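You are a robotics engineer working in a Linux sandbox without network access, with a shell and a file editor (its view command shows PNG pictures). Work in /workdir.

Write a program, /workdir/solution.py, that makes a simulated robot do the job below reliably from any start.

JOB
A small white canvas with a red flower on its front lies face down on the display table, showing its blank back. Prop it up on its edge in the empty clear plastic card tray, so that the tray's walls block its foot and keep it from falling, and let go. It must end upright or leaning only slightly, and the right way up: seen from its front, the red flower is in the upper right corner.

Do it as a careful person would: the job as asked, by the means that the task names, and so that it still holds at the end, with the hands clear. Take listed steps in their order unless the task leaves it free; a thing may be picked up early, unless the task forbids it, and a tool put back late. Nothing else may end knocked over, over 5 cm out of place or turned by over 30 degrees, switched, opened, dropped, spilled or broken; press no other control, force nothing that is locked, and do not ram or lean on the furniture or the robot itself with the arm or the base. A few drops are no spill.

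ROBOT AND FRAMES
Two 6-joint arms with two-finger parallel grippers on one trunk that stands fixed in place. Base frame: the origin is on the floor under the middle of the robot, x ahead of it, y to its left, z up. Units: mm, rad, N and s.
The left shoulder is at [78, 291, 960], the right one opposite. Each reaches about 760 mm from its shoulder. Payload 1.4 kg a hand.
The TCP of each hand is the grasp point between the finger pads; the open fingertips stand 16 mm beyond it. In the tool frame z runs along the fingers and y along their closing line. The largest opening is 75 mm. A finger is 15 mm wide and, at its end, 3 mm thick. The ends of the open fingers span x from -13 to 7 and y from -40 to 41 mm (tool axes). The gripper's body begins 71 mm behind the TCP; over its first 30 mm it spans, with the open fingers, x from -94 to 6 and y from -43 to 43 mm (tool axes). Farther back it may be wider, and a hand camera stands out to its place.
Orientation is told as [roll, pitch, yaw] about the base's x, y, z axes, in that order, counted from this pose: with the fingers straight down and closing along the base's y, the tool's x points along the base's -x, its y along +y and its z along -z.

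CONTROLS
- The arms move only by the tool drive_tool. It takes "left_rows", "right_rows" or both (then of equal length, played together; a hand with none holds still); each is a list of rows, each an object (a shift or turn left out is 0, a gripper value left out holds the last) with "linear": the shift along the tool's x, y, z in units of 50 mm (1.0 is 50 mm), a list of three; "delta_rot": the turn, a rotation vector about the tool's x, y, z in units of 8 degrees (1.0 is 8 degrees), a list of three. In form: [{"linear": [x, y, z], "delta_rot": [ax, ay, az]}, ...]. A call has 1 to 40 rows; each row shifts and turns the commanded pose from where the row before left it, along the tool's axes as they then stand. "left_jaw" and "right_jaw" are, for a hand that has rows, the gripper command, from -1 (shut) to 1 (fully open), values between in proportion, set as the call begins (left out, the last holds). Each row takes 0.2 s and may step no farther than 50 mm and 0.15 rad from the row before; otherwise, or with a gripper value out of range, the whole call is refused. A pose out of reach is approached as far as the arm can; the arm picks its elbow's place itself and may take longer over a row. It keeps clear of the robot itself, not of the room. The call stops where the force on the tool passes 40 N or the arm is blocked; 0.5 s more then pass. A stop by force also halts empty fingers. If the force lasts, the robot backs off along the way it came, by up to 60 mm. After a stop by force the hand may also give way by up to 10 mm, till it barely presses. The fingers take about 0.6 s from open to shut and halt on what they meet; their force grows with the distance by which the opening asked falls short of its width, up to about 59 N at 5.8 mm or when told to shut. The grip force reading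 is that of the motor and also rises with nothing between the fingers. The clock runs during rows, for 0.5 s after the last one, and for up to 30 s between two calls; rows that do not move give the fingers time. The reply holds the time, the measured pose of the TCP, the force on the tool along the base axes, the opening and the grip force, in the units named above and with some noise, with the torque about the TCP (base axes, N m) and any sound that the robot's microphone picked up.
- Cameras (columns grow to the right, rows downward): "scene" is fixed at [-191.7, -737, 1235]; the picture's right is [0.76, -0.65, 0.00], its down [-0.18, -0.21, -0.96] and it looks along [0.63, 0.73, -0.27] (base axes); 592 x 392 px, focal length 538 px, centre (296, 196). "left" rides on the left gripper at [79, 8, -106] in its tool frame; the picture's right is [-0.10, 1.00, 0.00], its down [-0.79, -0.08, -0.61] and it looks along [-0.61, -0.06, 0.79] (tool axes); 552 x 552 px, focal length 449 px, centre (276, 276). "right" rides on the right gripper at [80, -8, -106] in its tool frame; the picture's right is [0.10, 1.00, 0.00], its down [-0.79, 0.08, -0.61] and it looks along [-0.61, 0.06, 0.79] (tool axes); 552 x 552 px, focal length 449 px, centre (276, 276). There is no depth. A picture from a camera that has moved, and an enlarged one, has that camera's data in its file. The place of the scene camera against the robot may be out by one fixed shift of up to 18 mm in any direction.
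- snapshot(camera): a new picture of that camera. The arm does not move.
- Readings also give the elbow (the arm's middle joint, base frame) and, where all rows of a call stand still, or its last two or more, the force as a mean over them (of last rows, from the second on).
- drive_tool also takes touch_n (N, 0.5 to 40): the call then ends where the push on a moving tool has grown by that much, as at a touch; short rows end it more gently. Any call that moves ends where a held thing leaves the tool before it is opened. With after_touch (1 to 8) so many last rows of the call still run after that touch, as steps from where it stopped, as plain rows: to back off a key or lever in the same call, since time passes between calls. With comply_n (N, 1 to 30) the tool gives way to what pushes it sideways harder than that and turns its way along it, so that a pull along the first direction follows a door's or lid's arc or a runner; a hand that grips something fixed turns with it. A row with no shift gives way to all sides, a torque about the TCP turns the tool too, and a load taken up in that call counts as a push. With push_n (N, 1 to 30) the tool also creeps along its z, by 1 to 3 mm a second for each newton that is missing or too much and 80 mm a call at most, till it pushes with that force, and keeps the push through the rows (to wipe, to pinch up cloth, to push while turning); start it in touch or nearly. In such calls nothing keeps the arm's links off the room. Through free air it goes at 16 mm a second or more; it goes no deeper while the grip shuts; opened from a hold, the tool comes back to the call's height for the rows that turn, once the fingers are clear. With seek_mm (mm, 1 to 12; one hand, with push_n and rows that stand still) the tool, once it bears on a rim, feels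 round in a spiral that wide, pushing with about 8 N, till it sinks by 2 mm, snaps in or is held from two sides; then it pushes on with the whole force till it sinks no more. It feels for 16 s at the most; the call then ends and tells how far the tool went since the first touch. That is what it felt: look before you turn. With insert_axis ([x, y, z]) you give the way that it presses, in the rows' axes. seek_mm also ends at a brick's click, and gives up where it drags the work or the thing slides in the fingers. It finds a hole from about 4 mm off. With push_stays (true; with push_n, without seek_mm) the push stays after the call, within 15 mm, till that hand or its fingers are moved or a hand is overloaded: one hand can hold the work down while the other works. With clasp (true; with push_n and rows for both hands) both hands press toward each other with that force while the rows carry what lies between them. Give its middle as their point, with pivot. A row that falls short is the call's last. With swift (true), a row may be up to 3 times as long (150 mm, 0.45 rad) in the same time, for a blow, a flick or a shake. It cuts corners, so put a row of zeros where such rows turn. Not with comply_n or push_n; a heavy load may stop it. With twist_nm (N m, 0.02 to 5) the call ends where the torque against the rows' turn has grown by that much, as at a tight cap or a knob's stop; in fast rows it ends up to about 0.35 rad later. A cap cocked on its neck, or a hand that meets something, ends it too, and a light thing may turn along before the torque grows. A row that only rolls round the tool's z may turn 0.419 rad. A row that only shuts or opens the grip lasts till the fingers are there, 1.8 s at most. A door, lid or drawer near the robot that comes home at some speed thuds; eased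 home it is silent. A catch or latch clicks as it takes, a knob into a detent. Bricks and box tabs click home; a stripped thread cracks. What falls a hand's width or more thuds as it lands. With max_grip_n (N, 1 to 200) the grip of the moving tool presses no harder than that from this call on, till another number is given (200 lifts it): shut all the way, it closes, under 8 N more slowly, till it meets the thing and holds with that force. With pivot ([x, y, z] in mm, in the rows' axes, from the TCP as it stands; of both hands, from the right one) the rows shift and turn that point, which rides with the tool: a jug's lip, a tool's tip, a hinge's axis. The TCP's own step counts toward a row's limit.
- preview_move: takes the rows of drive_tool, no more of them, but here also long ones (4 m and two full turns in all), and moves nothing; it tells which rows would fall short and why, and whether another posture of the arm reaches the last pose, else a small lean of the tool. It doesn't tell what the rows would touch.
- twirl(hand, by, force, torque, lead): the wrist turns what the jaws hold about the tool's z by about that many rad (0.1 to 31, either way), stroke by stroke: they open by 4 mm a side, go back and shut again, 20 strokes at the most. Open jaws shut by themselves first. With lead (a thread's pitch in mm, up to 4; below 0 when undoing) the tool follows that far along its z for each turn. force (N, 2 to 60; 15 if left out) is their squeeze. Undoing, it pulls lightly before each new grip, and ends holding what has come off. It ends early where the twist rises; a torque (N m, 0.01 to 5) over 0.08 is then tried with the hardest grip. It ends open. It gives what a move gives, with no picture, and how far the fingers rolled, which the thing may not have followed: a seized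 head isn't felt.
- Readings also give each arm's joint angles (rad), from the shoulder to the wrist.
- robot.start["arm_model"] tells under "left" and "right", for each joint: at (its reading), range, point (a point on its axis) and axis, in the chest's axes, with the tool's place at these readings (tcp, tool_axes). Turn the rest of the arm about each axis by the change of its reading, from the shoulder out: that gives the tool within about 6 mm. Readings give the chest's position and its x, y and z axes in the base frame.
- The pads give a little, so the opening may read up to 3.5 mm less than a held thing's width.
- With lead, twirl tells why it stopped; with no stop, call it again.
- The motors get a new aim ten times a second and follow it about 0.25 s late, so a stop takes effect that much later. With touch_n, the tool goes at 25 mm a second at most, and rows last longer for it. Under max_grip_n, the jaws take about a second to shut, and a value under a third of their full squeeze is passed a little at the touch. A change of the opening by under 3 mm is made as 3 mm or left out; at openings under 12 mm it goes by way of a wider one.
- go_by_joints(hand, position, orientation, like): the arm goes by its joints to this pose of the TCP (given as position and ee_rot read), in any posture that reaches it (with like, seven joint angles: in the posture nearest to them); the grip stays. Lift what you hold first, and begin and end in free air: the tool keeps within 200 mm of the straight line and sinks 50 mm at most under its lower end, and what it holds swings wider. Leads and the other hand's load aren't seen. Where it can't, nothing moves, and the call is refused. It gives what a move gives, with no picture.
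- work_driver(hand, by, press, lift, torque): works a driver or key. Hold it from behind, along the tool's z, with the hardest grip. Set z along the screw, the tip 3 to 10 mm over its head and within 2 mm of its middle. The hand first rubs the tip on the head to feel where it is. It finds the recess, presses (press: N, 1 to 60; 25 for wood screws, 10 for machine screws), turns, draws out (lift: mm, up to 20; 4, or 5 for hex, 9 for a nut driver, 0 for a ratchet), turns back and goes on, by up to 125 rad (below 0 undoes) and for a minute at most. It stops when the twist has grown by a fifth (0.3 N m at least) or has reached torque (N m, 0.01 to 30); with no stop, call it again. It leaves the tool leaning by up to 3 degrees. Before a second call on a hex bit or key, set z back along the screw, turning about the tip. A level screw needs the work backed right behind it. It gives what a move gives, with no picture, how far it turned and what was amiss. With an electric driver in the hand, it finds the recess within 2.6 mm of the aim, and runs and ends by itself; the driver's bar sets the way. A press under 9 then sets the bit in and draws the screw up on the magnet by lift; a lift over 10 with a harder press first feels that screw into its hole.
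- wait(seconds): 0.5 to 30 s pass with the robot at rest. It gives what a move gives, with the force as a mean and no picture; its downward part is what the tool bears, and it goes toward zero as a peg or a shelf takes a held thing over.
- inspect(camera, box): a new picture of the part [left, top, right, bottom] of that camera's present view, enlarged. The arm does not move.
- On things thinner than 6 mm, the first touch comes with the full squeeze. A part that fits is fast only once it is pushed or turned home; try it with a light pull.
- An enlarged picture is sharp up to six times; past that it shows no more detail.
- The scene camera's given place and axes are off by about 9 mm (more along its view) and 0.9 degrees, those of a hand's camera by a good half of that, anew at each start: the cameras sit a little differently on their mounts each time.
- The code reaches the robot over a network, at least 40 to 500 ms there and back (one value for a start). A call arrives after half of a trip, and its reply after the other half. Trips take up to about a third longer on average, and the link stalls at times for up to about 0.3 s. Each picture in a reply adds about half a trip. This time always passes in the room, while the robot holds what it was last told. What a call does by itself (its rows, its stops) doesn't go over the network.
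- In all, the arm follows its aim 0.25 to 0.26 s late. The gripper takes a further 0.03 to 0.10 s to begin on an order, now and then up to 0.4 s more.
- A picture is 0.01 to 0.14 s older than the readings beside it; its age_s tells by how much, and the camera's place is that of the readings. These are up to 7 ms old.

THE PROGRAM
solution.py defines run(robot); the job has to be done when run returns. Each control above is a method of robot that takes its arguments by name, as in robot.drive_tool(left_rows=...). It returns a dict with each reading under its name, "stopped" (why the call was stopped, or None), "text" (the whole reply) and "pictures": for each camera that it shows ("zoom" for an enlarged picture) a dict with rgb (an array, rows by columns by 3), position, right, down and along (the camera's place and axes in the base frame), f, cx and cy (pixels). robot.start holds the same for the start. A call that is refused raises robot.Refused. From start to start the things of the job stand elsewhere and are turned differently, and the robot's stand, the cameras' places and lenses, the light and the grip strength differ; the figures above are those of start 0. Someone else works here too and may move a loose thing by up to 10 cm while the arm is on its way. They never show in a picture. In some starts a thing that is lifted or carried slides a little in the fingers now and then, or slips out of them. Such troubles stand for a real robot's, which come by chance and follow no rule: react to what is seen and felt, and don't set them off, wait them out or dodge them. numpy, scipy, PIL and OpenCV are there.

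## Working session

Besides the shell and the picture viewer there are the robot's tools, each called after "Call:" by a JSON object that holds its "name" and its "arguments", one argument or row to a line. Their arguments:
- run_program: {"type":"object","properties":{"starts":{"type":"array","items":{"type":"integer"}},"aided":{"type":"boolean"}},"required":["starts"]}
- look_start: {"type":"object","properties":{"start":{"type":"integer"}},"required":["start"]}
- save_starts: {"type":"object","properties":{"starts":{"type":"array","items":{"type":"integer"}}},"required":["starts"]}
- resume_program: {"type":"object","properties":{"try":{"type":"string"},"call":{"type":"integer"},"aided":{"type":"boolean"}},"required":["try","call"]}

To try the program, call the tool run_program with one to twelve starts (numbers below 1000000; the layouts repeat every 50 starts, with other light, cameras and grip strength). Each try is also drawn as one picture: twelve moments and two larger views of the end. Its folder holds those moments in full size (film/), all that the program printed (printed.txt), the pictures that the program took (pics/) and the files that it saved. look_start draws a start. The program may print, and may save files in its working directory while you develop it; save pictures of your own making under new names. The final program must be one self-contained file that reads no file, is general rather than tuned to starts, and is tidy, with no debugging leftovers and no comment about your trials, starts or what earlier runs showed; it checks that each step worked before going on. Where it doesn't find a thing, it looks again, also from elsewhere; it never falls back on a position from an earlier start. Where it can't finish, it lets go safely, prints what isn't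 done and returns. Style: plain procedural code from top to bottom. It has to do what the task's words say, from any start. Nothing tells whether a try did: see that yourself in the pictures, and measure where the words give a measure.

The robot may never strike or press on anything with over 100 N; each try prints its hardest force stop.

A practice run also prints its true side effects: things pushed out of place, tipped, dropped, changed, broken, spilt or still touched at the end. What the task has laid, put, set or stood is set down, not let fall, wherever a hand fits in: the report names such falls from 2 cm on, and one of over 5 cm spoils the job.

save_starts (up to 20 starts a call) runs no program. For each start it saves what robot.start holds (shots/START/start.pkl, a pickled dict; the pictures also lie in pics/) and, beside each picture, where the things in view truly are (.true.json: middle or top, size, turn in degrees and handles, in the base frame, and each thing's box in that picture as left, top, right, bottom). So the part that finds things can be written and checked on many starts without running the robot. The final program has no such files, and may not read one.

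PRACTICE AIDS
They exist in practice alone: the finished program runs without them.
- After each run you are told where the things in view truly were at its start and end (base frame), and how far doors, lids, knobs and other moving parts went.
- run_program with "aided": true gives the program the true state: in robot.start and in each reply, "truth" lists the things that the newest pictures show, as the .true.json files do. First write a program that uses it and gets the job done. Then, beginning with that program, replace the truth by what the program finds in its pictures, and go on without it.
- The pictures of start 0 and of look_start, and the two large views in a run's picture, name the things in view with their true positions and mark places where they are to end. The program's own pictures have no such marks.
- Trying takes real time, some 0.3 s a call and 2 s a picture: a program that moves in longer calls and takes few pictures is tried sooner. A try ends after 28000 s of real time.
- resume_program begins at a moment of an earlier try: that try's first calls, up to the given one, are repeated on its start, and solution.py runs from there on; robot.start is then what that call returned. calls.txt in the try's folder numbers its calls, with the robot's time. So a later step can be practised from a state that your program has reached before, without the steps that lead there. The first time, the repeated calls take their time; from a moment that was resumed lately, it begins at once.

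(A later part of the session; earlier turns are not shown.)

```bash
cd /workdir/dev; cat parts/c_vision.py
```

```text
# Pictures

def camera_pose(picture):
    return pose(np.array([picture['right'], picture['down'], picture['along']]).T, picture['position'])


def view_of(arm, picture):
    return SimpleNamespace(rgb=np.asarray(picture['rgb']), pose=hand(arm) @ arm.camera, f=picture['f'],
                           centre=np.array([picture['cx'], picture['cy']]))


def look(arm):
    return view_of(arm, arm.robot.snapshot(camera=arm.name)['pictures'][arm.name])


def look_closely(arm, target, radius):
    """An enlarged picture of what lies within a radius of a point."""
    whole = view_of(arm, arm.lens)
    size = len(whole.rgb)
    half = min(whole.f * radius / np.linalg.norm(target - at(whole.pose)), size / 2)
    middle = np.clip(project(whole, target), half, size - half)
    box = np.round(np.r_[middle - half, middle + half]).astype(int).tolist()
    return view_of(arm, arm.robot.inspect(camera=arm.name, box=box)['pictures']['zoom'])


def viewpoint(arm, target, distance, heading, down, off_axis):
    """The tool pose from which its camera sees a target some degrees off its axis, clear of the fingers."""
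    ray = pointing(heading, down)[:, 2]
    R = pointing(heading, down + np.degrees(np.arccos(arm.camera[2, 2])) - off_axis)
    return pose(R, target - distance * ray - R @ at(arm.camera))


def project(view, points):
    local = (points - at(view.pose)) @ rot(view.pose)
    return view.centre + view.f * local[..., :2] / np.maximum(local[..., 2:], 1.0)


def sample(view, image, points):
    pixels = (project(view, points) - 0.5).reshape(len(points), -1, 2).astype(np.float32)
    values = cv2.remap(image, pixels, None, cv2.INTER_LINEAR, borderMode=cv2.BORDER_CONSTANT, borderValue=[np.nan] * 4)
    return values.reshape(points.shape[:-1] + image.shape[2:])


def channels(view, where, blur):
    """Log brightness, greenness and warmth, blurred by so many mm at the given point."""
    r, g, b = np.log(view.rgb.astype(np.float32) + 10).transpose(2, 0, 1)
    pixels = blur * view.f / np.linalg.norm(where - at(view.pose))
    return cv2.GaussianBlur(np.dstack([(r + g + b) / 3, g - 0.75 * r - 0.25 * b, r - b]), (0, 0), max(0.6, pixels))


def without(view, image, canvas):
    """The image with the canvas blanked out, so that its edges are not taken for another thing's."""
    corners = at(canvas, (HALF + 2) * list(itertools.product((-1, 1), repeat=3)))
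    outline = cv2.convexHull(project(view, corners).astype(np.int32))
    hidden = cv2.fillConvexPoly(np.zeros(image.shape[:2], np.uint8), outline, 1)
    image = image.copy()
    image[hidden > 0] = np.nan
    return image


def edge_pieces(boxes, length):
    """The edges of boxes cut into pieces: middle, half of the piece, and the two faces' normals."""
    pieces = []
    for (low, high), k in itertools.product(np.array(boxes, float), range(3)):
        i, j = (k + 1) % 3, (k + 2) % 3
        count = round((high[k] - low[k]) / length)
        axes = np.eye(3)
        for side_i, side_j, n in itertools.product((-1, 1), (-1, 1), range(count)):
            where = np.zeros(3)
            where[[i, j, k]] = (side_i + 1) / 2, (side_j + 1) / 2, (n + 0.5) / count
            pieces.append([low + where * (high - low), axes[k] * (high[k] - low[k]) / count / 2,
                           side_i * axes[i], side_j * axes[j]])
    return np.array(pieces)


CANVAS = edge_pieces(CANVAS_BOXES, 16)
TRAY = np.array([piece for piece in edge_pieces(TRAY_BOXES, 20) if piece[0, 2] != 2])


def seen_pieces(view, model, T, inner):
    """The model's outline in a view, with or without its inner edges, and the way across each piece."""
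    middle, half, first, second = (model @ rot(T).T).transpose(1, 0, 2)
    middle = middle + at(T)
    ray = unit(middle - at(view.pose))
    facing = ((first * ray).sum(1) < 0).astype(int) + ((second * ray).sum(1) < 0)
    across = np.cross(half, ray)
    keep = (facing >= 1 if inner else facing == 1) & (np.linalg.norm(across, axis=1) > 2)
    across = unit(across) * np.sign((across * (first + second)).sum(1))[:, None]
    return middle[keep], half[keep], across[keep]


def search(view, model, feature, poses, reach, gap, count):
    """Slide poses over the table; give those whose outlines have most of the feature inside and least outside."""
    steps = np.arange(-reach, reach + 1, 5.0)
    shifts = np.stack(np.meshgrid(steps, steps, [0.0]), -1).reshape(-1, 3)
    scores = []
    for T in poses:
        middle, _, across = seen_pieces(view, model, T, False)
        points = shifts[:, None] + middle
        contrast = sample(view, feature, points - gap * across) - sample(view, feature, points + gap * across)
        scores.append(np.nan_to_num(np.clip(contrast, -1, 1)).mean(1))
    scores, found = np.array(scores), []
    for _ in range(count):
        k, i = np.unravel_index(scores.argmax(), scores.shape)
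        found.append(moved(poses[k], shifts[i]))
        alike = [apart(T, poses[k])[1] < 20 for T in poses]
        scores[np.ix_(alike, np.linalg.norm(shifts - shifts[i], axis=1) < 15)] = -1
    return found


def edge_strength(view, image, model, T, reach):
    """How much of an edge the picture shows at each offset across each piece of the model."""
    middle, half, across = seen_pieces(view, model, T, model is CANVAS)
    count = round(reach / PROFILE_STEP) + 1
    offsets = np.arange(-count, count + 1) * PROFILE_STEP
    points = (middle[:, None, None] + offsets[:, None, None] * across[:, None, None]
              + np.linspace(-0.9, 0.9, 24)[:, None] * half[:, None, None])
    profile = sample(view, image, points).mean(2)
    slope = np.nan_to_num(profile[:, :-2] - profile[:, 2:])
    if model is CANVAS:
        strength = np.linalg.norm(slope, axis=2) / 0.06
    else:
        energy = np.minimum((slope[..., 0] / 0.01) ** 2, 40) + np.clip(slope[..., 1] / 0.003, 0, 3) ** 2
        strength = np.sqrt(gaussian_filter1d(energy, 1 / PROFILE_STEP, axis=1, mode='nearest')) / 4
    return middle, across, offsets[1:-1], strength


def refine(view, image, model, guess, leeway):
    """Fit the model's edges to the picture's, within a leeway (mm along and degrees about x, y, z) of the guess."""
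    T, prior = guess, np.diag(1 / np.square(leeway))
    for spread in (4, 4, 2.5, 1.5, 1, 0.7, 0.7):
        middle, across, offsets, strength = edge_strength(view, image, model, T, 3 * spread + 3)
        before, after = np.roll(strength, 1, 1), np.roll(strength, -1, 1)
        peaks = (strength >= before) * (strength > after) * np.minimum(strength, 1) ** 2
        peaks[:, [0, -1]] = 0
        curve = np.minimum(before - 2 * strength + after, -1e-6)
        places = offsets + PROFILE_STEP * np.clip(0.5 * (before - after) / curve, -0.5, 0.5)
        J = np.hstack([across, np.radians(np.cross(middle - at(T), across))])
        drift = np.r_[at(T) - at(guess), np.degrees(turn_of(rot(T) @ rot(guess).T))]
        step = np.zeros(6)
        for _ in range(6):
            near = peaks * np.exp(-0.5 * ((places - (J @ step)[:, None]) / spread) ** 2)
            total = near.sum(1)
            weight = total / (total + 0.15) / spread ** 2
            aim = (near * places).sum(1) / (total + 1e-9)
            step = np.linalg.solve((J.T * weight) @ J + prior, J.T @ (weight * aim) - prior @ drift)
        T = pose(turn(np.radians(step[3:])) @ rot(T), at(T) + step[:3])
    _, _, offsets, strength = edge_strength(view, image, model, T, 8)
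    on_edge = np.abs(offsets) < 0.8
    energy = strength[strength[:, on_edge].any(1)] ** 2 + 0.003
    if len(energy) < 0.4 * len(strength):
        return T, 0.0
    contrast = energy[:, on_edge].mean(1) / np.quantile(energy, 0.6, axis=1)
    return T, np.log(0.3 + 0.7 * contrast).clip(max=2).mean() - 0.01 * drift @ prior @ drift


def best_fit(view, model, guesses, leeway, canvas=None):
    """The best fit from several guesses and its score: near 0 for none, 2 for clear edges all round."""
    image = channels(view, at(guesses[0]), 0.3)
    if canvas is not None:
        image = without(view, image, canvas)
    return max((refine(view, image, model, guess, leeway) for guess in guesses), key=lambda fit: fit[1])


def find_lying_canvas(view, around, reach):
    image = channels(view, around, 2.8)
    pale = (image[..., 0] + 0.5 * image[..., 2]) / 0.25
    poses = [at_rest(pose(about(Z, angle) @ about(X, -90), around)) for angle in range(-88, 90, 8)]
    guesses = search(view, CANVAS, pale, poses, reach, 7, 6)
    guesses += [guess @ pose(about(Y, 90 * np.sign(guess[1, 0] + 1e-6))) for guess in guesses]
    return best_fit(view, CANVAS, guesses, [50, 50, 25, 4, 4, 30])


def tray_guesses(view, around, reach):
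    fine, wide = channels(view, around, 1.6), channels(view, around, 4)
    busy = cv2.blur(np.abs(fine - wide) @ np.float32([1 / 0.12, 1 / 0.03, 1 / 0.04]), (5, 5))
    tint = np.where(busy < 1, fine[..., 1] / 0.015, np.float32(np.nan))
    poses = [pose(about(Z, angle), [*around[:2], TABLE]) for angle in range(0, 360, 8)]
    return search(view, TRAY, tint, poses, reach, 4, 8)


def find_table_edge(view, canvas):
    """A pose on the table's front edge next to the canvas, with x pointing onto the table, and its clearness."""
    depths, along = np.arange(-200, 10, 0.5), np.arange(-240, 240, 3.0)
    image = without(view, channels(view, at(canvas), 0.6), canvas)
    best, most = None, 0
    for angle in np.arange(-15, 15.1, 0.5):
        line = pose(about(Z, angle), [*at(canvas)[:2], TABLE])
        rows = sample(view, image, at(line, depths[:, None, None] * X + along[:, None] * Y))
        jump = np.nan_to_num(rows[:-6] - rows[6:]).reshape(len(depths) - 6, -1, 16, 3)
        size = np.linalg.norm(np.clip(jump / [0.06, 0.03, 0.03], -2, 2).mean(2), axis=2)
        scores = gaussian_filter1d((np.minimum(size, 1) + 0.2 * size).mean(1), 2)
        if scores.max() > most:
            best, most = line @ pose(position=depths[scores.argmax() + 3] * X), scores.max()
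    return best, most


def flower_place(view, canvas):
    """Where the red lies on the canvas's front, in its own axes; None if too little shows."""
    x, z = np.meshgrid(np.arange(-50, 51, 2.0), np.arange(-56, 57, 2.0))
    points = np.dstack([x, np.full(x.shape, HALF[1]), z])
    colours = sample(view, channels(view, at(canvas), 1.0), at(canvas, points))
    colours -= np.nanmedian(colours, axis=(0, 1))
    red = (colours[..., 1] < -0.3) & (colours[..., 2] > 0.4)
    return points[red].mean(0) if red.mean() > 0.04 else None
```

```bash
cd /workdir/dev; cat parts/d_job.py; cat build.sh wrap.py show.py
```

```text
# Finding things

def match(arm, view, seen, known):
    """Correct the arm's pose, and its view's, so that a thing seen comes to lie where it is known to be."""
    correct(arm, known @ inverse(seen) @ hand(arm))
    view.pose = hand(arm) @ arm.camera


def level(arm, view, canvas):
    """Take a resting canvas as the measure of what is level and where the table is."""
    rest = at_rest(canvas)
    drift = at(rest @ inverse(canvas) @ hand(arm)) - at(hand(arm))
    rest = moved(rest, -drift * [1, 1, 0])
    match(arm, view, canvas, rest)
    return rest


def find_tray(arm, view, around, reach):
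    guesses = tray_guesses(view, around, reach)
    zoom = look_closely(arm, at(guesses[0]) + 35 * Z, 125)
    return best_fit(zoom, TRAY, guesses, [30, 30, 3, 1, 1, 30])


def survey(left, right):
    for arm, heading, y in ((right, 30, 0), (left, -35, 0), (right, 10, -120), (left, -10, 120)):
        target = np.array([630.0, y, TABLE])
        go(arm, viewpoint(arm, target, 450, heading, 50, 17))
        view = look(arm)
        canvas, score = find_lying_canvas(view, target, 220)
        if score > 1.5:
            canvas = level(arm, view, canvas)
            tray, score = find_tray(arm, view, target - 60 * Y, 180)
            if score > 0.8:
                return canvas, tray
    raise Setback('the canvas and the tray were not found')


# Drawing the canvas over the table's edge

def look_from_near(arm, canvas):
    for _ in range(3):
        target = at(canvas)
        options = [viewpoint(arm, target, distance, heading, down, 12)
                   for heading in (-10, -20, -30) for down in (30, 22) for distance in (270, 320)]
        go(arm, easiest(arm, options, lambda goal: [goal]))
        view = look(arm)
        canvas, score = find_lying_canvas(view, target, 120)
        if score < 1.4:
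            break
        canvas = level(arm, view, canvas)
        if np.linalg.norm(at(canvas) - target) < 35:
            edge, clearness = find_table_edge(view, canvas)
            return canvas, edge
    raise Setback('the canvas was not where it had been seen')


def inset(thing, edge):
    """How far a pose lies in from the table's edge."""
    return at(inverse(edge) @ thing)[0]


def pull(arm, canvas, edge, distance):
    """Hook the shut fingers over the canvas's far edge and draw it toward the robot."""
    inward, leftward = rot(edge)[:, 0], rot(edge)[:, 1]
    start = at(canvas) + 15 * leftward
    local, way = (start - at(canvas)) @ rot(canvas), inward @ rot(canvas)
    far = start + inward * np.min((HALF - local * np.sign(way)) / (np.abs(way) + 1e-9)) + HALF[1] * Z

    def strokes(option):
        dip, swing = option
        R = pointing(heading_of(inward) + swing, dip)
        depth = min(13, 20 * np.tan(np.radians(dip)))
        hooked = pose(R, far + depth / np.sin(np.radians(dip)) * R[:, 2] - R @ FINGERTIP)
        return [moved(hooked, 6 * inward), moved(hooked, 6 * inward + 35 * Z), moved(hooked, -distance * inward)]

    option = easiest(arm, itertools.product((45, 40, 35, 30, 25, 20), (0, -10, -20)), strokes, 3)
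    if option is None:
        raise Setback("the canvas's far edge is out of reach")
    behind, above, drawn = strokes(option)
    open_to(arm, 0, max_grip_n=10)
    go(arm, moved(above, 25 * Z - 50 * inward), above)
    settle(arm, behind, pace=10)
    settle(arm, drawn, pace=6, within=4)
    go(arm, moved(drawn, 8 * inward + 10 * Z), moved(drawn, 60 * Z), pace=12)
    open_to(arm, 75)


def draw_over_edge(arm, canvas):
    canvas, edge = look_from_near(arm, canvas)
    extra = -4.0
    for _ in range(6):
        missing = inset(canvas, edge) - 18
        if missing < 4:
            return canvas, edge
        pull(arm, canvas, edge, missing + extra)
        canvas, edge = look_from_near(arm, moved(canvas, -missing * rot(edge)[:, 0]))
        extra = np.clip(extra + 0.7 * (inset(canvas, edge) - 18), -8, 10)
    raise Setback("the canvas did not come over the table's edge")


# Watching from the side

def start_watching(arm, canvas, edge, tray):
    """Post a camera where it sees the canvas and the tray's length; give the three poses as it sees them."""
    target = (at(canvas) + at(tray)) / 2 + 40 * Z
    headings = sorted(range(-75, -24, 5), key=lambda heading: abs(about(Z, heading)[:, 0] @ rot(tray)[:, 0]))
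    options = [viewpoint(arm, target, distance, heading, down, 8)
               for heading in headings for down in (30, 25) for distance in (500, 450, 550)]
    go(arm, moved(hand(arm), 90 * Z), easiest(arm, options, lambda goal: [goal], 3))
    view = look(arm)
    seen, score = find_lying_canvas(view, at(canvas), 120)
    zoom = look_closely(arm, at(seen), 110)
    seen, score = best_fit(zoom, CANVAS, [seen], [20, 20, 20, 4, 4, 4])
    seen = level(arm, zoom, seen)
    view.pose = zoom.pose
    tray, score = find_tray(arm, view, at(tray), 120)
    return seen, seen @ inverse(canvas) @ edge, tray


def see_held(arm, watcher, grip):
    """See the held canvas; correct the arm's pose, and give the canvas's pose in the hand."""
    expected = hand(arm) @ grip
    view = look_closely(watcher, at(expected), 125)
    guesses = [moved(expected, shift) for shift in (0 * Z, 10 * X, -10 * X, 10 * Z, -10 * Z)]
    canvas, score = best_fit(view, CANVAS, guesses, [20, 20, 20, 5, 5, 5])
    if score < 0.7:
        raise Setback('the canvas was not seen in the hand')
    seen = inverse(hand(arm)) @ canvas
    grip = pose(turn(Y * turn_of(rot(seen) @ rot(grip).T)) @ rot(grip), at(seen) * [1, 0, 1])
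    correct(arm, canvas @ inverse(grip))
    return grip, view


def hold_at(arm, watcher, grip, goal, within):
    for _ in range(4):
        settle(arm, goal @ inverse(grip), pace=15, within=within / 2)
        grip, view = see_held(arm, watcher, grip)
        if close(hand(arm) @ grip, goal, within, 2):
            break
    return grip, view


# Standing the canvas up

def corner_grip(side, dip, depth, drop):
    """The canvas's pose in a hand that holds it by its faces, near an upper corner."""
    return inverse(pose(pointing(90 + 90 * side, dip), [side * (HALF[0] - depth), 0, HALF[2] - drop]))


def backed(tool, distance):
    return tool @ pose(position=-distance * Z)


def shut_on_canvas(arm):
    open_to(arm, 0, max_grip_n=35)
    drive(arm, [{}] * 4)
    if not 18 < arm.width < 29:
        raise Setback('the fingers did not get the canvas')


def pick_up(arm, canvas, edge):
    inward = rot(edge)[:, 0]
    side = -np.sign(rot(canvas)[:, 0] @ inward)
    upright = pose(np.array([rot(canvas)[:, 0], np.cross(Z, rot(canvas)[:, 0]), Z]).T, at(canvas))
    spot = at_rest(moved(upright, (45 - inset(canvas, edge)) * inward))

    def grasp(dip):
        tool = canvas @ inverse(corner_grip(side, dip, 10, 19))
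        return moved(tool, (-8 - inset(tool @ pose(position=16 * Z), edge)) * inward)

    def poses(dip):
        standing = spot @ inverse(canvas) @ grasp(dip)
        return [grasp(dip), backed(grasp(dip), 50), standing, moved(standing, 20 * Z)]

    dip = easiest(arm, sorted(range(-30, 36, 5), key=lambda dip: abs(dip - 12)), poses)
    if dip is None:
        raise Setback('the canvas cannot be reached by its faces')
    tool = grasp(dip)
    outlook = moved(tool @ pose(position=[50, 0, -80]), 75 * Z)
    go(arm, moved(outlook, 70 * Z), outlook)
    view = look(arm)
    seen, score = find_lying_canvas(view, at(canvas), 60)
    match(arm, view, seen, canvas)
    settle(arm, moved(backed(tool, 55), 30 * Z), backed(tool, 50), pace=20)
    settle(arm, tool, pace=10, within=3)
    grip = inverse(hand(arm)) @ canvas
    shut_on_canvas(arm)
    return inverse(tool) @ canvas, spot, side


def set_down(arm, watcher, grip, goal):
    """Lower the held canvas to a resting pose; tell whether it got there."""
    for press in (3, 8):
        go(arm, moved(goal, -press * Z) @ inverse(grip), pace=8)
        grip, _ = see_held(arm, watcher, grip)
        if height(hand(arm) @ grip) - height(goal) < 2.5:
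            return grip, True
    return grip, False


def stand_up(arm, watcher, grip, spot):
    lying = hand(arm) @ grip
    path = [at_height(between(lying, spot, share), 22) for share in np.linspace(0, 1, 7)]
    go(arm, *[step @ inverse(grip) for step in path], pace=15)
    grip, view = hold_at(arm, watcher, grip, at_height(spot, 14), 5)
    flower = flower_place(view, hand(arm) @ grip)
    grip, down = set_down(arm, watcher, grip, spot)
    return grip


# Setting the canvas into the tray

def seat(tray, end, lean, yaw):
    R = rot(tray) @ about(Z, 180 * end + yaw) @ about(X, lean)
    return at_height(pose(R, at(tray) + 20 * R[:, 2]), TRAY_FLOOR)


def plan_placing(arm, standing, side, tray):
    options = sorted(itertools.product((0, 1), range(-15, 16, 5), (0, -4, 4, -8, 8), range(10, 61, 5)),
                     key=lambda option: 5 * abs(option[1]) + 6 * abs(option[2]) + abs(option[3] - 25))

    def poses(option):
        tool = inverse(corner_grip(side, option[3], 24, 16))
        goal = seat(tray, *option[:3])
        return [goal @ tool, at_height(goal, TRAY_WALL + 15) @ tool, standing @ tool]

    option = easiest(arm, options, poses, 4)
    if option is None:
        raise Setback('the tray is out of reach')
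    return option[:3], corner_grip(side, option[3], 24, 16)


def take_again(arm, grip, new_grip):
    """With the fingers loosely round the standing canvas, slide the hand to another grip."""
    standing, holding = hand(arm) @ grip, hand(arm)
    open_to(arm, 52)
    tool = standing @ inverse(new_grip)
    settle(arm, *[between(holding, tool, share) for share in (0.25, 0.5, 0.75, 1)], pace=12)
    shut_on_canvas(arm)


def set_into_tray(arm, watcher, grip, tray, way):
    goal = seat(tray, *way)
    lifted, over = at_height(hand(arm) @ grip, TRAY_WALL + 18), at_height(goal, TRAY_WALL + 18)
    go(arm, *[between(lifted, over, share) @ inverse(grip) for share in np.linspace(0, 1, 5)], pace=20)
    grip, view = hold_at(arm, watcher, grip, over, 6)
    grip, view = hold_at(arm, watcher, grip, at_height(goal, 70), 2)
    go(arm, at_height(goal, 45) @ inverse(grip), pace=6)
    grip, view = see_held(arm, watcher, grip)
    grip, view = hold_at(arm, watcher, grip, at_height(goal, 15), 3)
    grip, down = set_down(arm, watcher, grip, goal)
    holding = hand(arm)
    open_to(arm, 48)
    go(arm, moved(backed(holding, 15), 15 * Z), moved(backed(holding, 50), 40 * Z), pace=10)
    go(arm, moved(backed(holding, 120), 70 * Z))


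def run(robot):
    left, right = make_arm(robot, 'left'), make_arm(robot, 'right')
    canvas, tray = survey(left, right)
    canvas, edge = draw_over_edge(left, canvas)
    canvas, edge, tray = start_watching(left, canvas, edge, tray)
    grip, spot, side = pick_up(right, canvas, edge)
    grip = stand_up(right, left, grip, spot)
    way, new_grip = plan_placing(right, hand(right) @ grip, side, tray)
    take_again(right, grip, new_grip)
    set_into_tray(right, left, new_grip, tray, way)
    look_closely(left, at(tray) + 60 * Z, 125)
#!/bin/bash
cd /workdir/dev; cat parts/*.py > main.py
if [ "$1" = final ]; then cp main.py ../solution.py; else cat main.py wrap.py $1 > ../solution.py; fi
python -m pyflakes main.py 2>/dev/null || python -m py_compile main.py


# ---------------------------------------------------------------- development logging
import pickle as _pk, traceback as _tb, time as _time
np.set_printoptions(precision=1, suppress=True, linewidth=220)
_LOG = []; _TR = {}; _F = open('trace.txt', 'w'); _N = [0, 0.0]; _DEPTH = [0]
def _say(*a):
    print(f'{_N[0]:3d} {_N[1]:5.1f}', ' ' * _DEPTH[0], *a, file=_F, flush=True)
def _p(T):
    if T is None: return 'None'
    R = T[:3, :3]; k = np.abs(R[2]).argmax()
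    return f'[{T[0,3]:.1f} {T[1,3]:.1f} {T[2,3]:.1f} hx{heading_of(R[:,0]):.1f} up{"xyz"[k]}{"+-"[int(R[2,k]<0)]} t{np.degrees(np.arccos(min(1,abs(R[2,k])))):.1f}]'
def _truth():
    o = ''
    for k, t in _TR.items():
        o += f" {k}={[int(v) for v in t.get('centre') or t.get('top')]} y{t.get('yaw')} t{t.get('tilt')}"
    return o
class _Proxy:
    def __init__(s, r): s.r = r; s.start = r.start; s.Refused = r.Refused; s._t(r.start)
    def _t(s, r):
        T = r.get('truth') or []
        if isinstance(T, dict): T = T['things']
        for t in T:
            if t['name'] == 'red flower canvas': _TR['C'] = t
            if t['name'] in ('right card tray', 'right acrylic card tray'): _TR['T'] = t
    def __getattr__(s, n):
        def f(**k):
            r = getattr(s.r, n)(**k); _N[0] += 1; _N[1] = r.get('time', _N[1]); s._t(r)
            if n == 'drive_tool':
                h = 'left' if 'left_rows' in k else 'right'
                extra = [l for l in r['text'].split('\n') if ':' not in l or l.split(':')[0] not in r]
                _LOG.append(('drive', _N[0], h, {a: b for a, b in r.items() if a not in ('pictures', 'truth')}))
                if r['stopped'] or any('sound' in a or 'hear' in a for a in r): _say('!!', r['stopped'], {a: r[a] for a in r if 'sound' in a or 'hear' in a})
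                if extra: _say('??', extra)
            return r
        return f
def _wrap(name, show):
    g = globals(); f = g.get(name)
    if f is None: return
    def w(*a, **k):
        if show is None: _say('>', name); _DEPTH[0] += 1
        try: r = f(*a, **k)
        finally:
            if show is None: _DEPTH[0] -= 1
        if show: show(r, *a, **k)
        return r
    g[name] = w
def _go(r, arm, *goals, **k):
    H = hand(arm); _say('go', arm.name[0], at(goals[-1]), 'err', at(H) - at(goals[-1]), f'{apart(H, goals[-1])[1]:.1f}deg spare {solve(arm, goals[-1])[1]:.0f} w{arm.width}', _truth().split(' T=')[0])
def _fit(r, view, model, guesses, leeway):
    _LOG.append(('fit', _N[0], 'C' if model is CANVAS else 'T', SimpleNamespace(**vars(view)), r, guesses, dict(_TR)))
    _say('FIT', 'C' if model is CANVAS else 'T', _p(r[0]), f'score {r[1]:.2f} moved {apart(r[0], guesses[0])[0]:.1f}/{apart(r[0], guesses[0])[1]:.1f} |', _truth())
_wrap('go', _go); _wrap('best_fit', _fit)
_wrap('open_to', lambda r, arm, w, **k: _say('jaw', arm.name[0], w, '->', arm.width, _truth().split(' T=')[0]))
_wrap('level', lambda r, arm, *a: _say('level', _p(r), 'tilt', np.degrees(turn_of(arm.tilt)), 'offset', arm.offset))
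_wrap('find_table_edge', lambda r, v, c: (_say('EDGE', _p(r[0]), f'{r[1]:.2f} inset {inset(c, r[0]):.1f}'), _LOG.append(('edge', _N[0], SimpleNamespace(**vars(v)), r, c, dict(_TR)))))
_wrap('flower_place', lambda r, *a: _say('flower', r))
_wrap('easiest', lambda r, *a: _say('chose', _p(r) if isinstance(r, np.ndarray) else r))
for _n in 'survey look_from_near pull draw_over_edge start_watching pick_up stand_up set_down plan_placing take_again set_into_tray find_tray let_go take_standing verify'.split(): _wrap(_n, None)
_run = run
def run(robot):
    t0 = _time.process_time()
    try: _run(_Proxy(robot))
    except Exception as e:
        _say(_tb.format_exc()); print('FAILED', repr(e))
    _say('end cpu', _time.process_time() - t0, _truth())
    _pk.dump(_LOG, open('log.pkl', 'wb'))
import sys,pickle,glob
from main import *
def overlay(e,L,plain=False):
    kind=e[0]
    view=e[3] if kind=='fit' else e[2]
    im=np.ascontiguousarray(view.rgb).copy()
    if im.mean()<120: im=np.clip(im*(120/im.mean()),0,255).astype(np.uint8)
    def line(a,b,col):
        a,b=project(view,np.array([a,b])); cv2.line(im,tuple(((a-.5)*16).astype(int)),tuple(((b-.5)*16).astype(int)),col,1,cv2.LINE_AA,4)
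    if not plain:
      if kind=='fit':
        m=CANVAS if e[2]=='C' else TRAY
        mid,half,_=seen_pieces(view,m,e[4][0],m is CANVAS)
        for a,b in zip(mid-.4*half,mid+.4*half): line(a,b,(255,0,0))
        if len(e)>7:
          for H,w in e[7]:
            if np.linalg.norm(at(H)-at(view.pose))<200: continue
            for s in (-1,1):
                P=at(H,[[7,s*w/2,-40],[7,s*w/2,16],[-8,s*w/2,16],[-55,s*w/2,-30]])
                for a,b in zip(P,P[1:]): line(a,b,(0,255,255) if s>0 else (255,255,0))
      else:
        for y in range(-260,260,20): line(at(e[3][0],[0,y,0]),at(e[3][0],[0,y+8,0]),(255,0,0))
    im=np.ascontiguousarray(im[::-1,::-1])
    cv2.putText(im,f"{e[1]} {e[2] if kind=='fit' else 'E'} {e[4][1] if kind=='fit' else e[3][1]:.2f}",(5,20),0,.6,(255,255,0),2)
    return im
if __name__=='__main__':
    ims=[]
    for a in sys.argv[1:]:
        if a.startswith('-'): continue
        if '_' in a: L=pickle.load(open(f'/workdir/runs/{a.split("_")[0]}_start{a.split("_")[1]}/log.pkl','rb')); continue
        kind='edge' if a[0]=='e' else 'fit'; n=int(a.strip('eCTp'))
        es=[e for e in L if e[0]==kind and e[1]==n and (a[0] not in 'CT' or e[2]==a[0])]
        ims.append(overlay(es[-1],L,a.endswith('p')))
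    k=3 if len(ims)!=4 else 2; k=min(k,len(ims))
    while len(ims)%k: ims.append(ims[0]*0)
    M=np.vstack([np.hstack(ims[i:i+k]) for i in range(0,len(ims),k)])
    if '-s' in sys.argv: M=cv2.resize(M,None,fx=.7,fy=.7,interpolation=cv2.INTER_AREA)
    cv2.imwrite('/tmp/a.png',M[...,::-1])
```

```bash
cd /workdir; ls runs | tail -40; ls runs/012_start1; ls runs/012_start1/film; cat runs/012_start1/trace.txt | cut -c1-200 | head -90; cat dev/t6.py dev/data.py dev/lays.py | head -120
```

```text
002_start1
005_start0
006_start0
007_start0
008_start0
009_start0
010_start2
011_start1
011_start11
011_start16
011_start2
011_start21
011_start25
011_start3
011_start33
011_start37
011_start4
011_start5
011_start7
012_start1
013_start1
014_start1
015_start1
016_start1
017_start1
018_start25
019_start25
calls.txt
film
film.png
log.pkl
pics
printed.txt
solution.py
trace.txt
00_0s.png
01_16s.png
02_27s.png
03_39s.png
04_51s.png
05_63s.png
06_70s.png
07_84s.png
08_94s.png
09_108s.png
10_123s.png
11_136s.png
  0   0.0  > survey
  1   2.4   go r [ 471.1  -83.3 1010.1] err [3.3 0.3 1.1] 0.7deg spare 7 w75.1  C=[593, 81, 752] y180.0 t90
  2   2.4   FIT C [599.6 89.1 751.8 hx1.1 upy- t0.7] score 1.98 moved 6.0/1.3 |  C=[593, 81, 752] y180.0 t90 T=[608, -35, 785] y9.0 t0
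  2   2.4   level [597.0 87.7 752.5 hx1.1 upy- t0.0] tilt [-0.3  0.6  0. ] offset [0.  0.  2.9]
  2   2.4   > find_tray
  3   2.4    FIT T [613.5 -29.6 741.5 hx8.9 upz+ t1.1] score 1.13 moved 5.1/1.4 |  C=[593, 81, 752] y180.0 t90 T=[608, -35, 785] y9.0 t0
  3   2.4  > draw_over_edge
  3   2.4   > look_from_near
  3   2.4    chose [488.8 99.1 844.8 hx170.0 upz- t34.3]
  4   8.8    go l [488.8  99.1 844.8] err [-1.8  1.7 -1.7] 0.3deg spare 30 w75.1  C=[593, 81, 752] y180.0 t90
  5   8.8    FIT C [584.0 89.0 749.3 hx91.6 upy- t7.8] score 1.49 moved 98.3/8.6 |  C=[593, 81, 752] y180.0 t90 T=[608, -35, 785] y9.0 t0
  5   8.8    level [595.8 89.6 752.5 hx91.6 upy- t0.0] tilt [ 0.4 -7.7 -0. ] offset [  0.    0.  -10.7]
  5   8.8    EDGE [538.3 82.0 740.0 hx7.5 upz+ t0.0] 0.22 inset 58.0
  5   8.8   > pull
  5   8.8    chose (40, 0)
  6  15.6    jaw l 0 -> 0.0  C=[593, 81, 752] y180.0 t90
  7  18.6    go l [669.7 114.4 802.6] err [ 0.4 -3.6  9.3] 0.8deg spare 5 w0.0  C=[593, 81, 752] y180.0 t90
  8  20.5    go l [669.7 114.4 767.6] err [ 0.4  1.2 -5. ] 0.4deg spare 7 w0.0  C=[593, 81, 752] y180.0 t90
  9  21.7    go l [669.7 114.4 767.6] err [ -4.2  -1.4 -10.5] 0.8deg spare 7 w0.0  C=[593, 81, 752] y180.0 t90
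 10  22.9    go l [669.7 114.4 767.6] err [-2.6  1.6 -4.8] 0.9deg spare 7 w0.0  C=[593, 81, 752] y180.0 t90
 11  23.9    go l [669.7 114.4 767.6] err [-0.7  0.2  0.1] 0.4deg spare 7 w0.0  C=[593, 81, 752] y180.0 t90
 12  27.1    go l [628.1 109.  767.6] err [2.8 0.8 6.6] 1.0deg spare 16 w0.0  C=[593, 81, 752] y180.0 t90
 13  28.6    go l [628.1 109.  767.6] err [ 3.6 -1.9 10.3] 0.8deg spare 16 w0.0  C=[593, 81, 752] y180.0 t90
 14  29.9    go l [628.1 109.  767.6] err [-0.  -0.4 -0.1] 0.2deg spare 16 w0.0  C=[593, 81, 752] y180.0 t90
 15  32.4    go l [628.1 109.  827.6] err [ 1.  -0.4  2. ] 0.5deg spare 14 w0.0  C=[593, 81, 752] y180.0 t90
 16  34.2    jaw l 75 -> 74.7  C=[593, 81, 752] y180.0 t90
 16  34.2   > look_from_near
 16  34.2    chose [447.9 95.7 844.8 hx170.0 upz- t34.3]
 17  37.2    go l [447.9  95.7 844.8] err [ 0.9 -1.1  1.4] 0.6deg spare 30 w74.7  C=[593, 81, 752] y180.0 t90
 18  37.2    FIT C [611.5 81.9 748.8 hx1.1 upy- t5.3] score 1.81 moved 4.5/87.0 |  C=[593, 81, 752] y180.0 t90 T=[608, -35, 785] y9.0 t0
 18  37.2    level [601.8 81.1 752.5 hx1.1 upy- t0.0] tilt [-0.  -2.4  0. ] offset [0.  0.  7.6]
 18  37.2    chose [493.6 92.5 844.8 hx170.0 upz- t34.3]
 19  39.1    go l [493.6  92.5 844.8] err [ 6.5 -0.8  5. ] 0.8deg spare 28 w74.7  C=[593, 81, 752] y180.0 t90
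 20  39.1    FIT C [603.1 82.1 751.6 hx1.6 upy- t0.1] score 2.00 moved 1.9/1.6 |  C=[593, 81, 752] y180.0 t90 T=[608, -35, 785] y9.0 t0
 20  39.1    level [602.9 82.2 752.5 hx1.6 upy- t0.0] tilt [-0.  -2.3  0. ] offset [0.  0.  8.7]
 20  39.1    EDGE [547.3 75.8 740.0 hx6.5 upz+ t0.0] 0.23 inset 56.0
 20  39.1   > pull
 20  39.1    chose (45, 0)
 21  45.9    jaw l 0 -> 0.0  C=[593, 81, 752] y180.0 t90
 22  48.5    go l [668.9 104.8 803.3] err [ 1.  -1.9  2.3] 0.5deg spare 6 w0.0  C=[593, 81, 752] y180.0 t90
 23  50.5    go l [668.9 104.8 768.3] err [-3.2  0.9 -3.3] 0.6deg spare 7 w0.0  C=[593, 81, 752] y180.0 t90
 24  51.5    go l [668.9 104.8 768.3] err [-3.3  1.4 -4.3] 0.8deg spare 7 w0.0  C=[593, 81, 752] y180.0 t90
 25  52.5    go l [668.9 104.8 768.3] err [-1.6  0.7 -3. ] 0.4deg spare 7 w0.0  C=[593, 81, 752] y180.0 t90
 26  53.5    go l [668.9 104.8 768.3] err [-1.9  0.6 -3.7] 0.5deg spare 7 w0.0  C=[593, 81, 752] y180.0 t90
 27  54.5    go l [668.9 104.8 768.3] err [-1.3 -1.  -2.1] 0.3deg spare 7 w0.0  C=[593, 81, 752] y180.0 t90
 28  57.5    go l [615.2  98.7 768.3] err [ 4.1  2.4 -1.2] 0.7deg spare 18 w0.0  C=[556, 69, 752] y-168.0 t90
 29  58.7    go l [615.2  98.7 768.3] err [ 0.4  1.8 -0.5] 0.5deg spare 18 w0.0  C=[553, 68, 752] y-168.0 t90
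 30  60.9    go l [615.2  98.7 828.3] err [-2.9 -0.5 -4.2] 1.4deg spare 17 w0.0  C=[553, 68, 752] y-167.0 t90
 31  63.1    jaw l 75 -> 74.7  C=[553, 68, 752] y-167.0 t90
 31  63.1   > look_from_near
 31  63.1    chose [457.0 89.3 844.8 hx170.0 upz- t34.3]
 32  65.5    go l [457.   89.3 844.8] err [-0.   0.6  1.3] 0.5deg spare 28 w74.7  C=[553, 68, 752] y-167.0 t90
 33  65.5    FIT C [563.5 67.8 752.3 hx14.0 upy- t0.1] score 1.98 moved 8.3/2.0 |  C=[553, 68, 752] y-167.0 t90 T=[608, -35, 785] y9.0 t0
 33  65.5    level [563.5 67.7 752.5 hx14.0 upy- t0.0] tilt [-0.  -2.3  0. ] offset [0.  0.  8.9]
 33  65.5    EDGE [560.0 67.7 740.0 hx1.0 upz+ t0.0] 0.22 inset 3.5
 33  65.5  > start_watching
 33  65.5   chose [511.9 275.7 960.7 hx105.0 upz- t30.3]
 34  70.1   go l [511.9 275.7 960.7] err [ 0.5 -1.1  3.1] 0.2deg spare 10 w74.7  C=[553, 68, 752] y-167.0 t90
 35  70.1   FIT C [552.4 62.0 751.7 hx13.8 upy- t1.3] score 2.00 moved 14.8/93.8 |  C=[553, 68, 752] y-167.0 t90 T=[608, -35, 785] y9.0 t0
 36  70.1   FIT C [552.9 61.0 750.7 hx14.0 upy- t1.1] score 2.00 moved 1.5/0.3 |  C=[553, 68, 752] y-167.0 t90 T=[608, -35, 785] y9.0 t0
 36  70.1   level [557.1 61.1 752.5 hx14.0 upy- t0.0] tilt [-0.  -3.5  0. ] offset [ 0.  0. 10.]
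 36  70.1   > find_tray
 37  70.1    FIT T [613.1 -39.6 742.3 hx8.9 upz+ t0.4] score 1.02 moved 2.3/7.2 |  C=[553, 68, 752] y-167.0 t90 T=[608, -35, 785] y9.0 t0
 37  70.1  > pick_up
 37  70.1   chose 10
 38  77.8   go r [452.7  36.2 827.5] err [-0.4 -0.   2.1] 0.6deg spare 4 w75.1  C=[553, 68, 752] y-167.0 t90
 39  77.8   FIT C [551.2 76.7 754.6 hx12.7 upy- t0.5] score 1.70 moved 11.9/4.7 |  C=[553, 68, 752] y-167.0 t90 T=[608, -35, 785] y9.0 t0
 40  80.7   go r [479.2  88.2 752.5] err [-0.9 -0.9 -2.6] 0.4deg spare 17 w75.1  C=[555, 69, 752] y-169.0 t90
 41  81.7   go r [479.2  88.2 752.5] err [-2.5 -3.8 -9.2] 1.5deg spare 17 w75.1  C=[555, 69, 752] y-169.0 t90
 42  82.7   go r [479.2  88.2 752.5] err [-0.6  0.2  2. ] 0.4deg spare 17 w75.1  C=[555, 69, 752] y-169.0 t90
 43  83.7   go r [479.2  88.2 752.5] err [1.1 2.8 4.5] 0.6deg spare 17 w75.1  C=[555, 69, 752] y-169.0 t90
 44  84.7   go r [479.2  88.2 752.5] err [0.4 1.  1.8] 0.4deg spare 17 w75.1  C=[555, 69, 752] y-169.0 t90
 45  86.7   go r [529.   91.7 752.5] err [-11.6   1.7   0. ] 1.4deg spare 11 w74.7  C=[555, 69, 752] y-169.0 t90
 46  87.9   go r [529.   91.7 752.5] err [-9.2  1.   1.2] 1.8deg spare 11 w74.7  C=[555, 69, 752] y-169.0 t90
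 47  89.1   go r [529.   91.7 752.5] err [-9.1  0.4 -0.1] 1.8deg spare 11 w74.7  C=[555, 69, 752] y-169.0 t90
 48  90.1   go r [529.   91.7 752.5] err [-8.9 -0.   0.1] 2.0deg spare 11 w74.7  C=[555, 69, 752] y-169.0 t90
 49  91.1   go r [529.   91.7 752.5] err [-8.7 -0.   1.3] 2.0deg spare 11 w74.7  C=[555, 69, 752] y-169.0 t90
 50  94.3   jaw r 0 -> 24.8  C=[556, 69, 753] y-170.0 t90
 51  95.7  > stand_up
 52 102.3   go r [579.3  57.  859.4] err [ 11.6 -17.9  -9.8] 2.2deg spare 26 w24.4  C=[599, 57, 802] y-168.0 t2
 53 104.0   go r [579.3  57.  851.4] err [2.3 2.6 7.1] 1.0deg spare 26 w24.4  C=[591, 76, 801] y-168.0 t1
 54 105.1   go r [579.3  57.  851.4] err [3.1 1.7 6.8] 1.2deg spare 26 w24.4  C=[592, 77, 802] y-167.0 t1
 55 106.1   go r [579.3  57.  851.4] err [2.  2.7 5.8] 1.1deg spare 26 w24.4  C=[592, 76, 802] y-167.0 t1
 56 107.1   go r [579.3  57.  851.4] err [1.9 2.7 5.6] 1.1deg spare 26 w24.4  C=[592, 76, 802] y-167.0 t1
 57 108.1   go r [579.3  57.  851.4] err [0.8 1.8 6. ] 1.6deg spare 26 w24.4  C=[591, 76, 802] y-167.0 t2
 58 108.1   FIT C [594.0 67.2 806.0 hx13.0 upz+ t10.1] score 1.39 moved 16.9/9.3 |  C=[591, 76, 802] y-167.0 t2 T=[611, -41, 785] y10.0 t0
 59 109.8   go r [584.   58.2 866.6] err [-4.   1.9 -7.5] 1.9deg spare 25 w24.4  C=[590, 73, 804] y-165.0 t9
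 60 110.8   go r [584.   58.2 866.6] err [-1.1 -3.1 -6.2] 1.6deg spare 25 w24.4  C=[592, 69, 805] y-166.0 t10
 61 112.1   go r [584.   58.2 866.6] err [-0.4 -1.6 -2.5] 0.7deg spare 25 w24.4  C=[592, 70, 807] y-166.0 t9
 62 113.2   go r [584.   58.2 866.6] err [ 0.  -1.4 -1. ] 0.3deg spare 25 w24.4  C=[593, 71, 809] y-166.0 t9
from main import *; import data,pickle,time
np.set_printoptions(precision=1,suppress=True,linewidth=200)
L=pickle.load(open('../runs/012_start1/log.pkl','rb'))
for e in L:
    if e[0]=='edge':
        c,s=find_lying_canvas(e[2],at(e[4]),120); ch=at_rest(c)@inverse(c); e[2].pose=ch@e[2].pose; c=at_rest(c)
        t=time.time(); E,k=find_table_edge(e[2],c); print(e[1],round(s,2),round(heading_of(c[:3,0]),1),'inset',round(inset(c,E),1),'true',e[5]['C']['centre'][0]-550.5,round(heading_of(E[:3,0]),1),round(k,2),round(time.time()-t,1))
for d in data.runs('011'):
    D=data.load(d); o=d[-4:]
    for i in (0,1):
        p=D[i][2]; v=SimpleNamespace(rgb=p['rgb'],pose=camera_pose(p),f=p['f'],centre=np.array([p['cx'],p['cy']]))
        c,s=find_lying_canvas(v,np.array([630,0,750.]),220); v.pose=at_rest(c)@inverse(c)@v.pose; c=at_rest(c)
        E,k=find_table_edge(v,c); o+=f' | {s:.2f} inset {inset(c,E):.1f} ang {heading_of(E[:3,0])-heading_of(c[:3,0]):.1f} {k:.2f}'
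    print(o)
import pickle,glob,numpy as np
def load(d):
    """list of (camera, kind, picture, truth dict, readings)"""
    L=pickle.load(open(d+'/log.pkl','rb')); out=[]; T={}; cur={}; last=None
    for tag,r in L:
        cur={**cur,**{k:v for k,v in r.items() if k not in('pictures','truth','text')}}
        for t in r.get('truth') or []: T={**T,t['name']:t}
        if tag in('snap','zoom'):
            for k,p in r['pictures'].items():
                h=min(('left','right'),key=lambda h:np.linalg.norm(np.array(cur[h+'_position'])-p['position']))
                out.append((h,tag,p,T,cur))
    return out
def runs(n): return sorted(glob.glob(f'/workdir/runs/{n}_start*'),key=lambda s:int(s.split('start')[1]))
import json,numpy as np
LAY={}
for s in range(50):
    T={}
    for c in ['scene','left','right']:
        for t in json.load(open(f'/workdir/shots/{s}/pics/000_{c}.true.json'))['things']: T[t['name']]=t
    t=T.get('right card tray') or T['right acrylic card tray']
    LAY[s]=(np.array(T['red flower canvas']['centre']),np.array((t.get('top') or t['centre'])[:2]+[740.]),t['yaw'])
```

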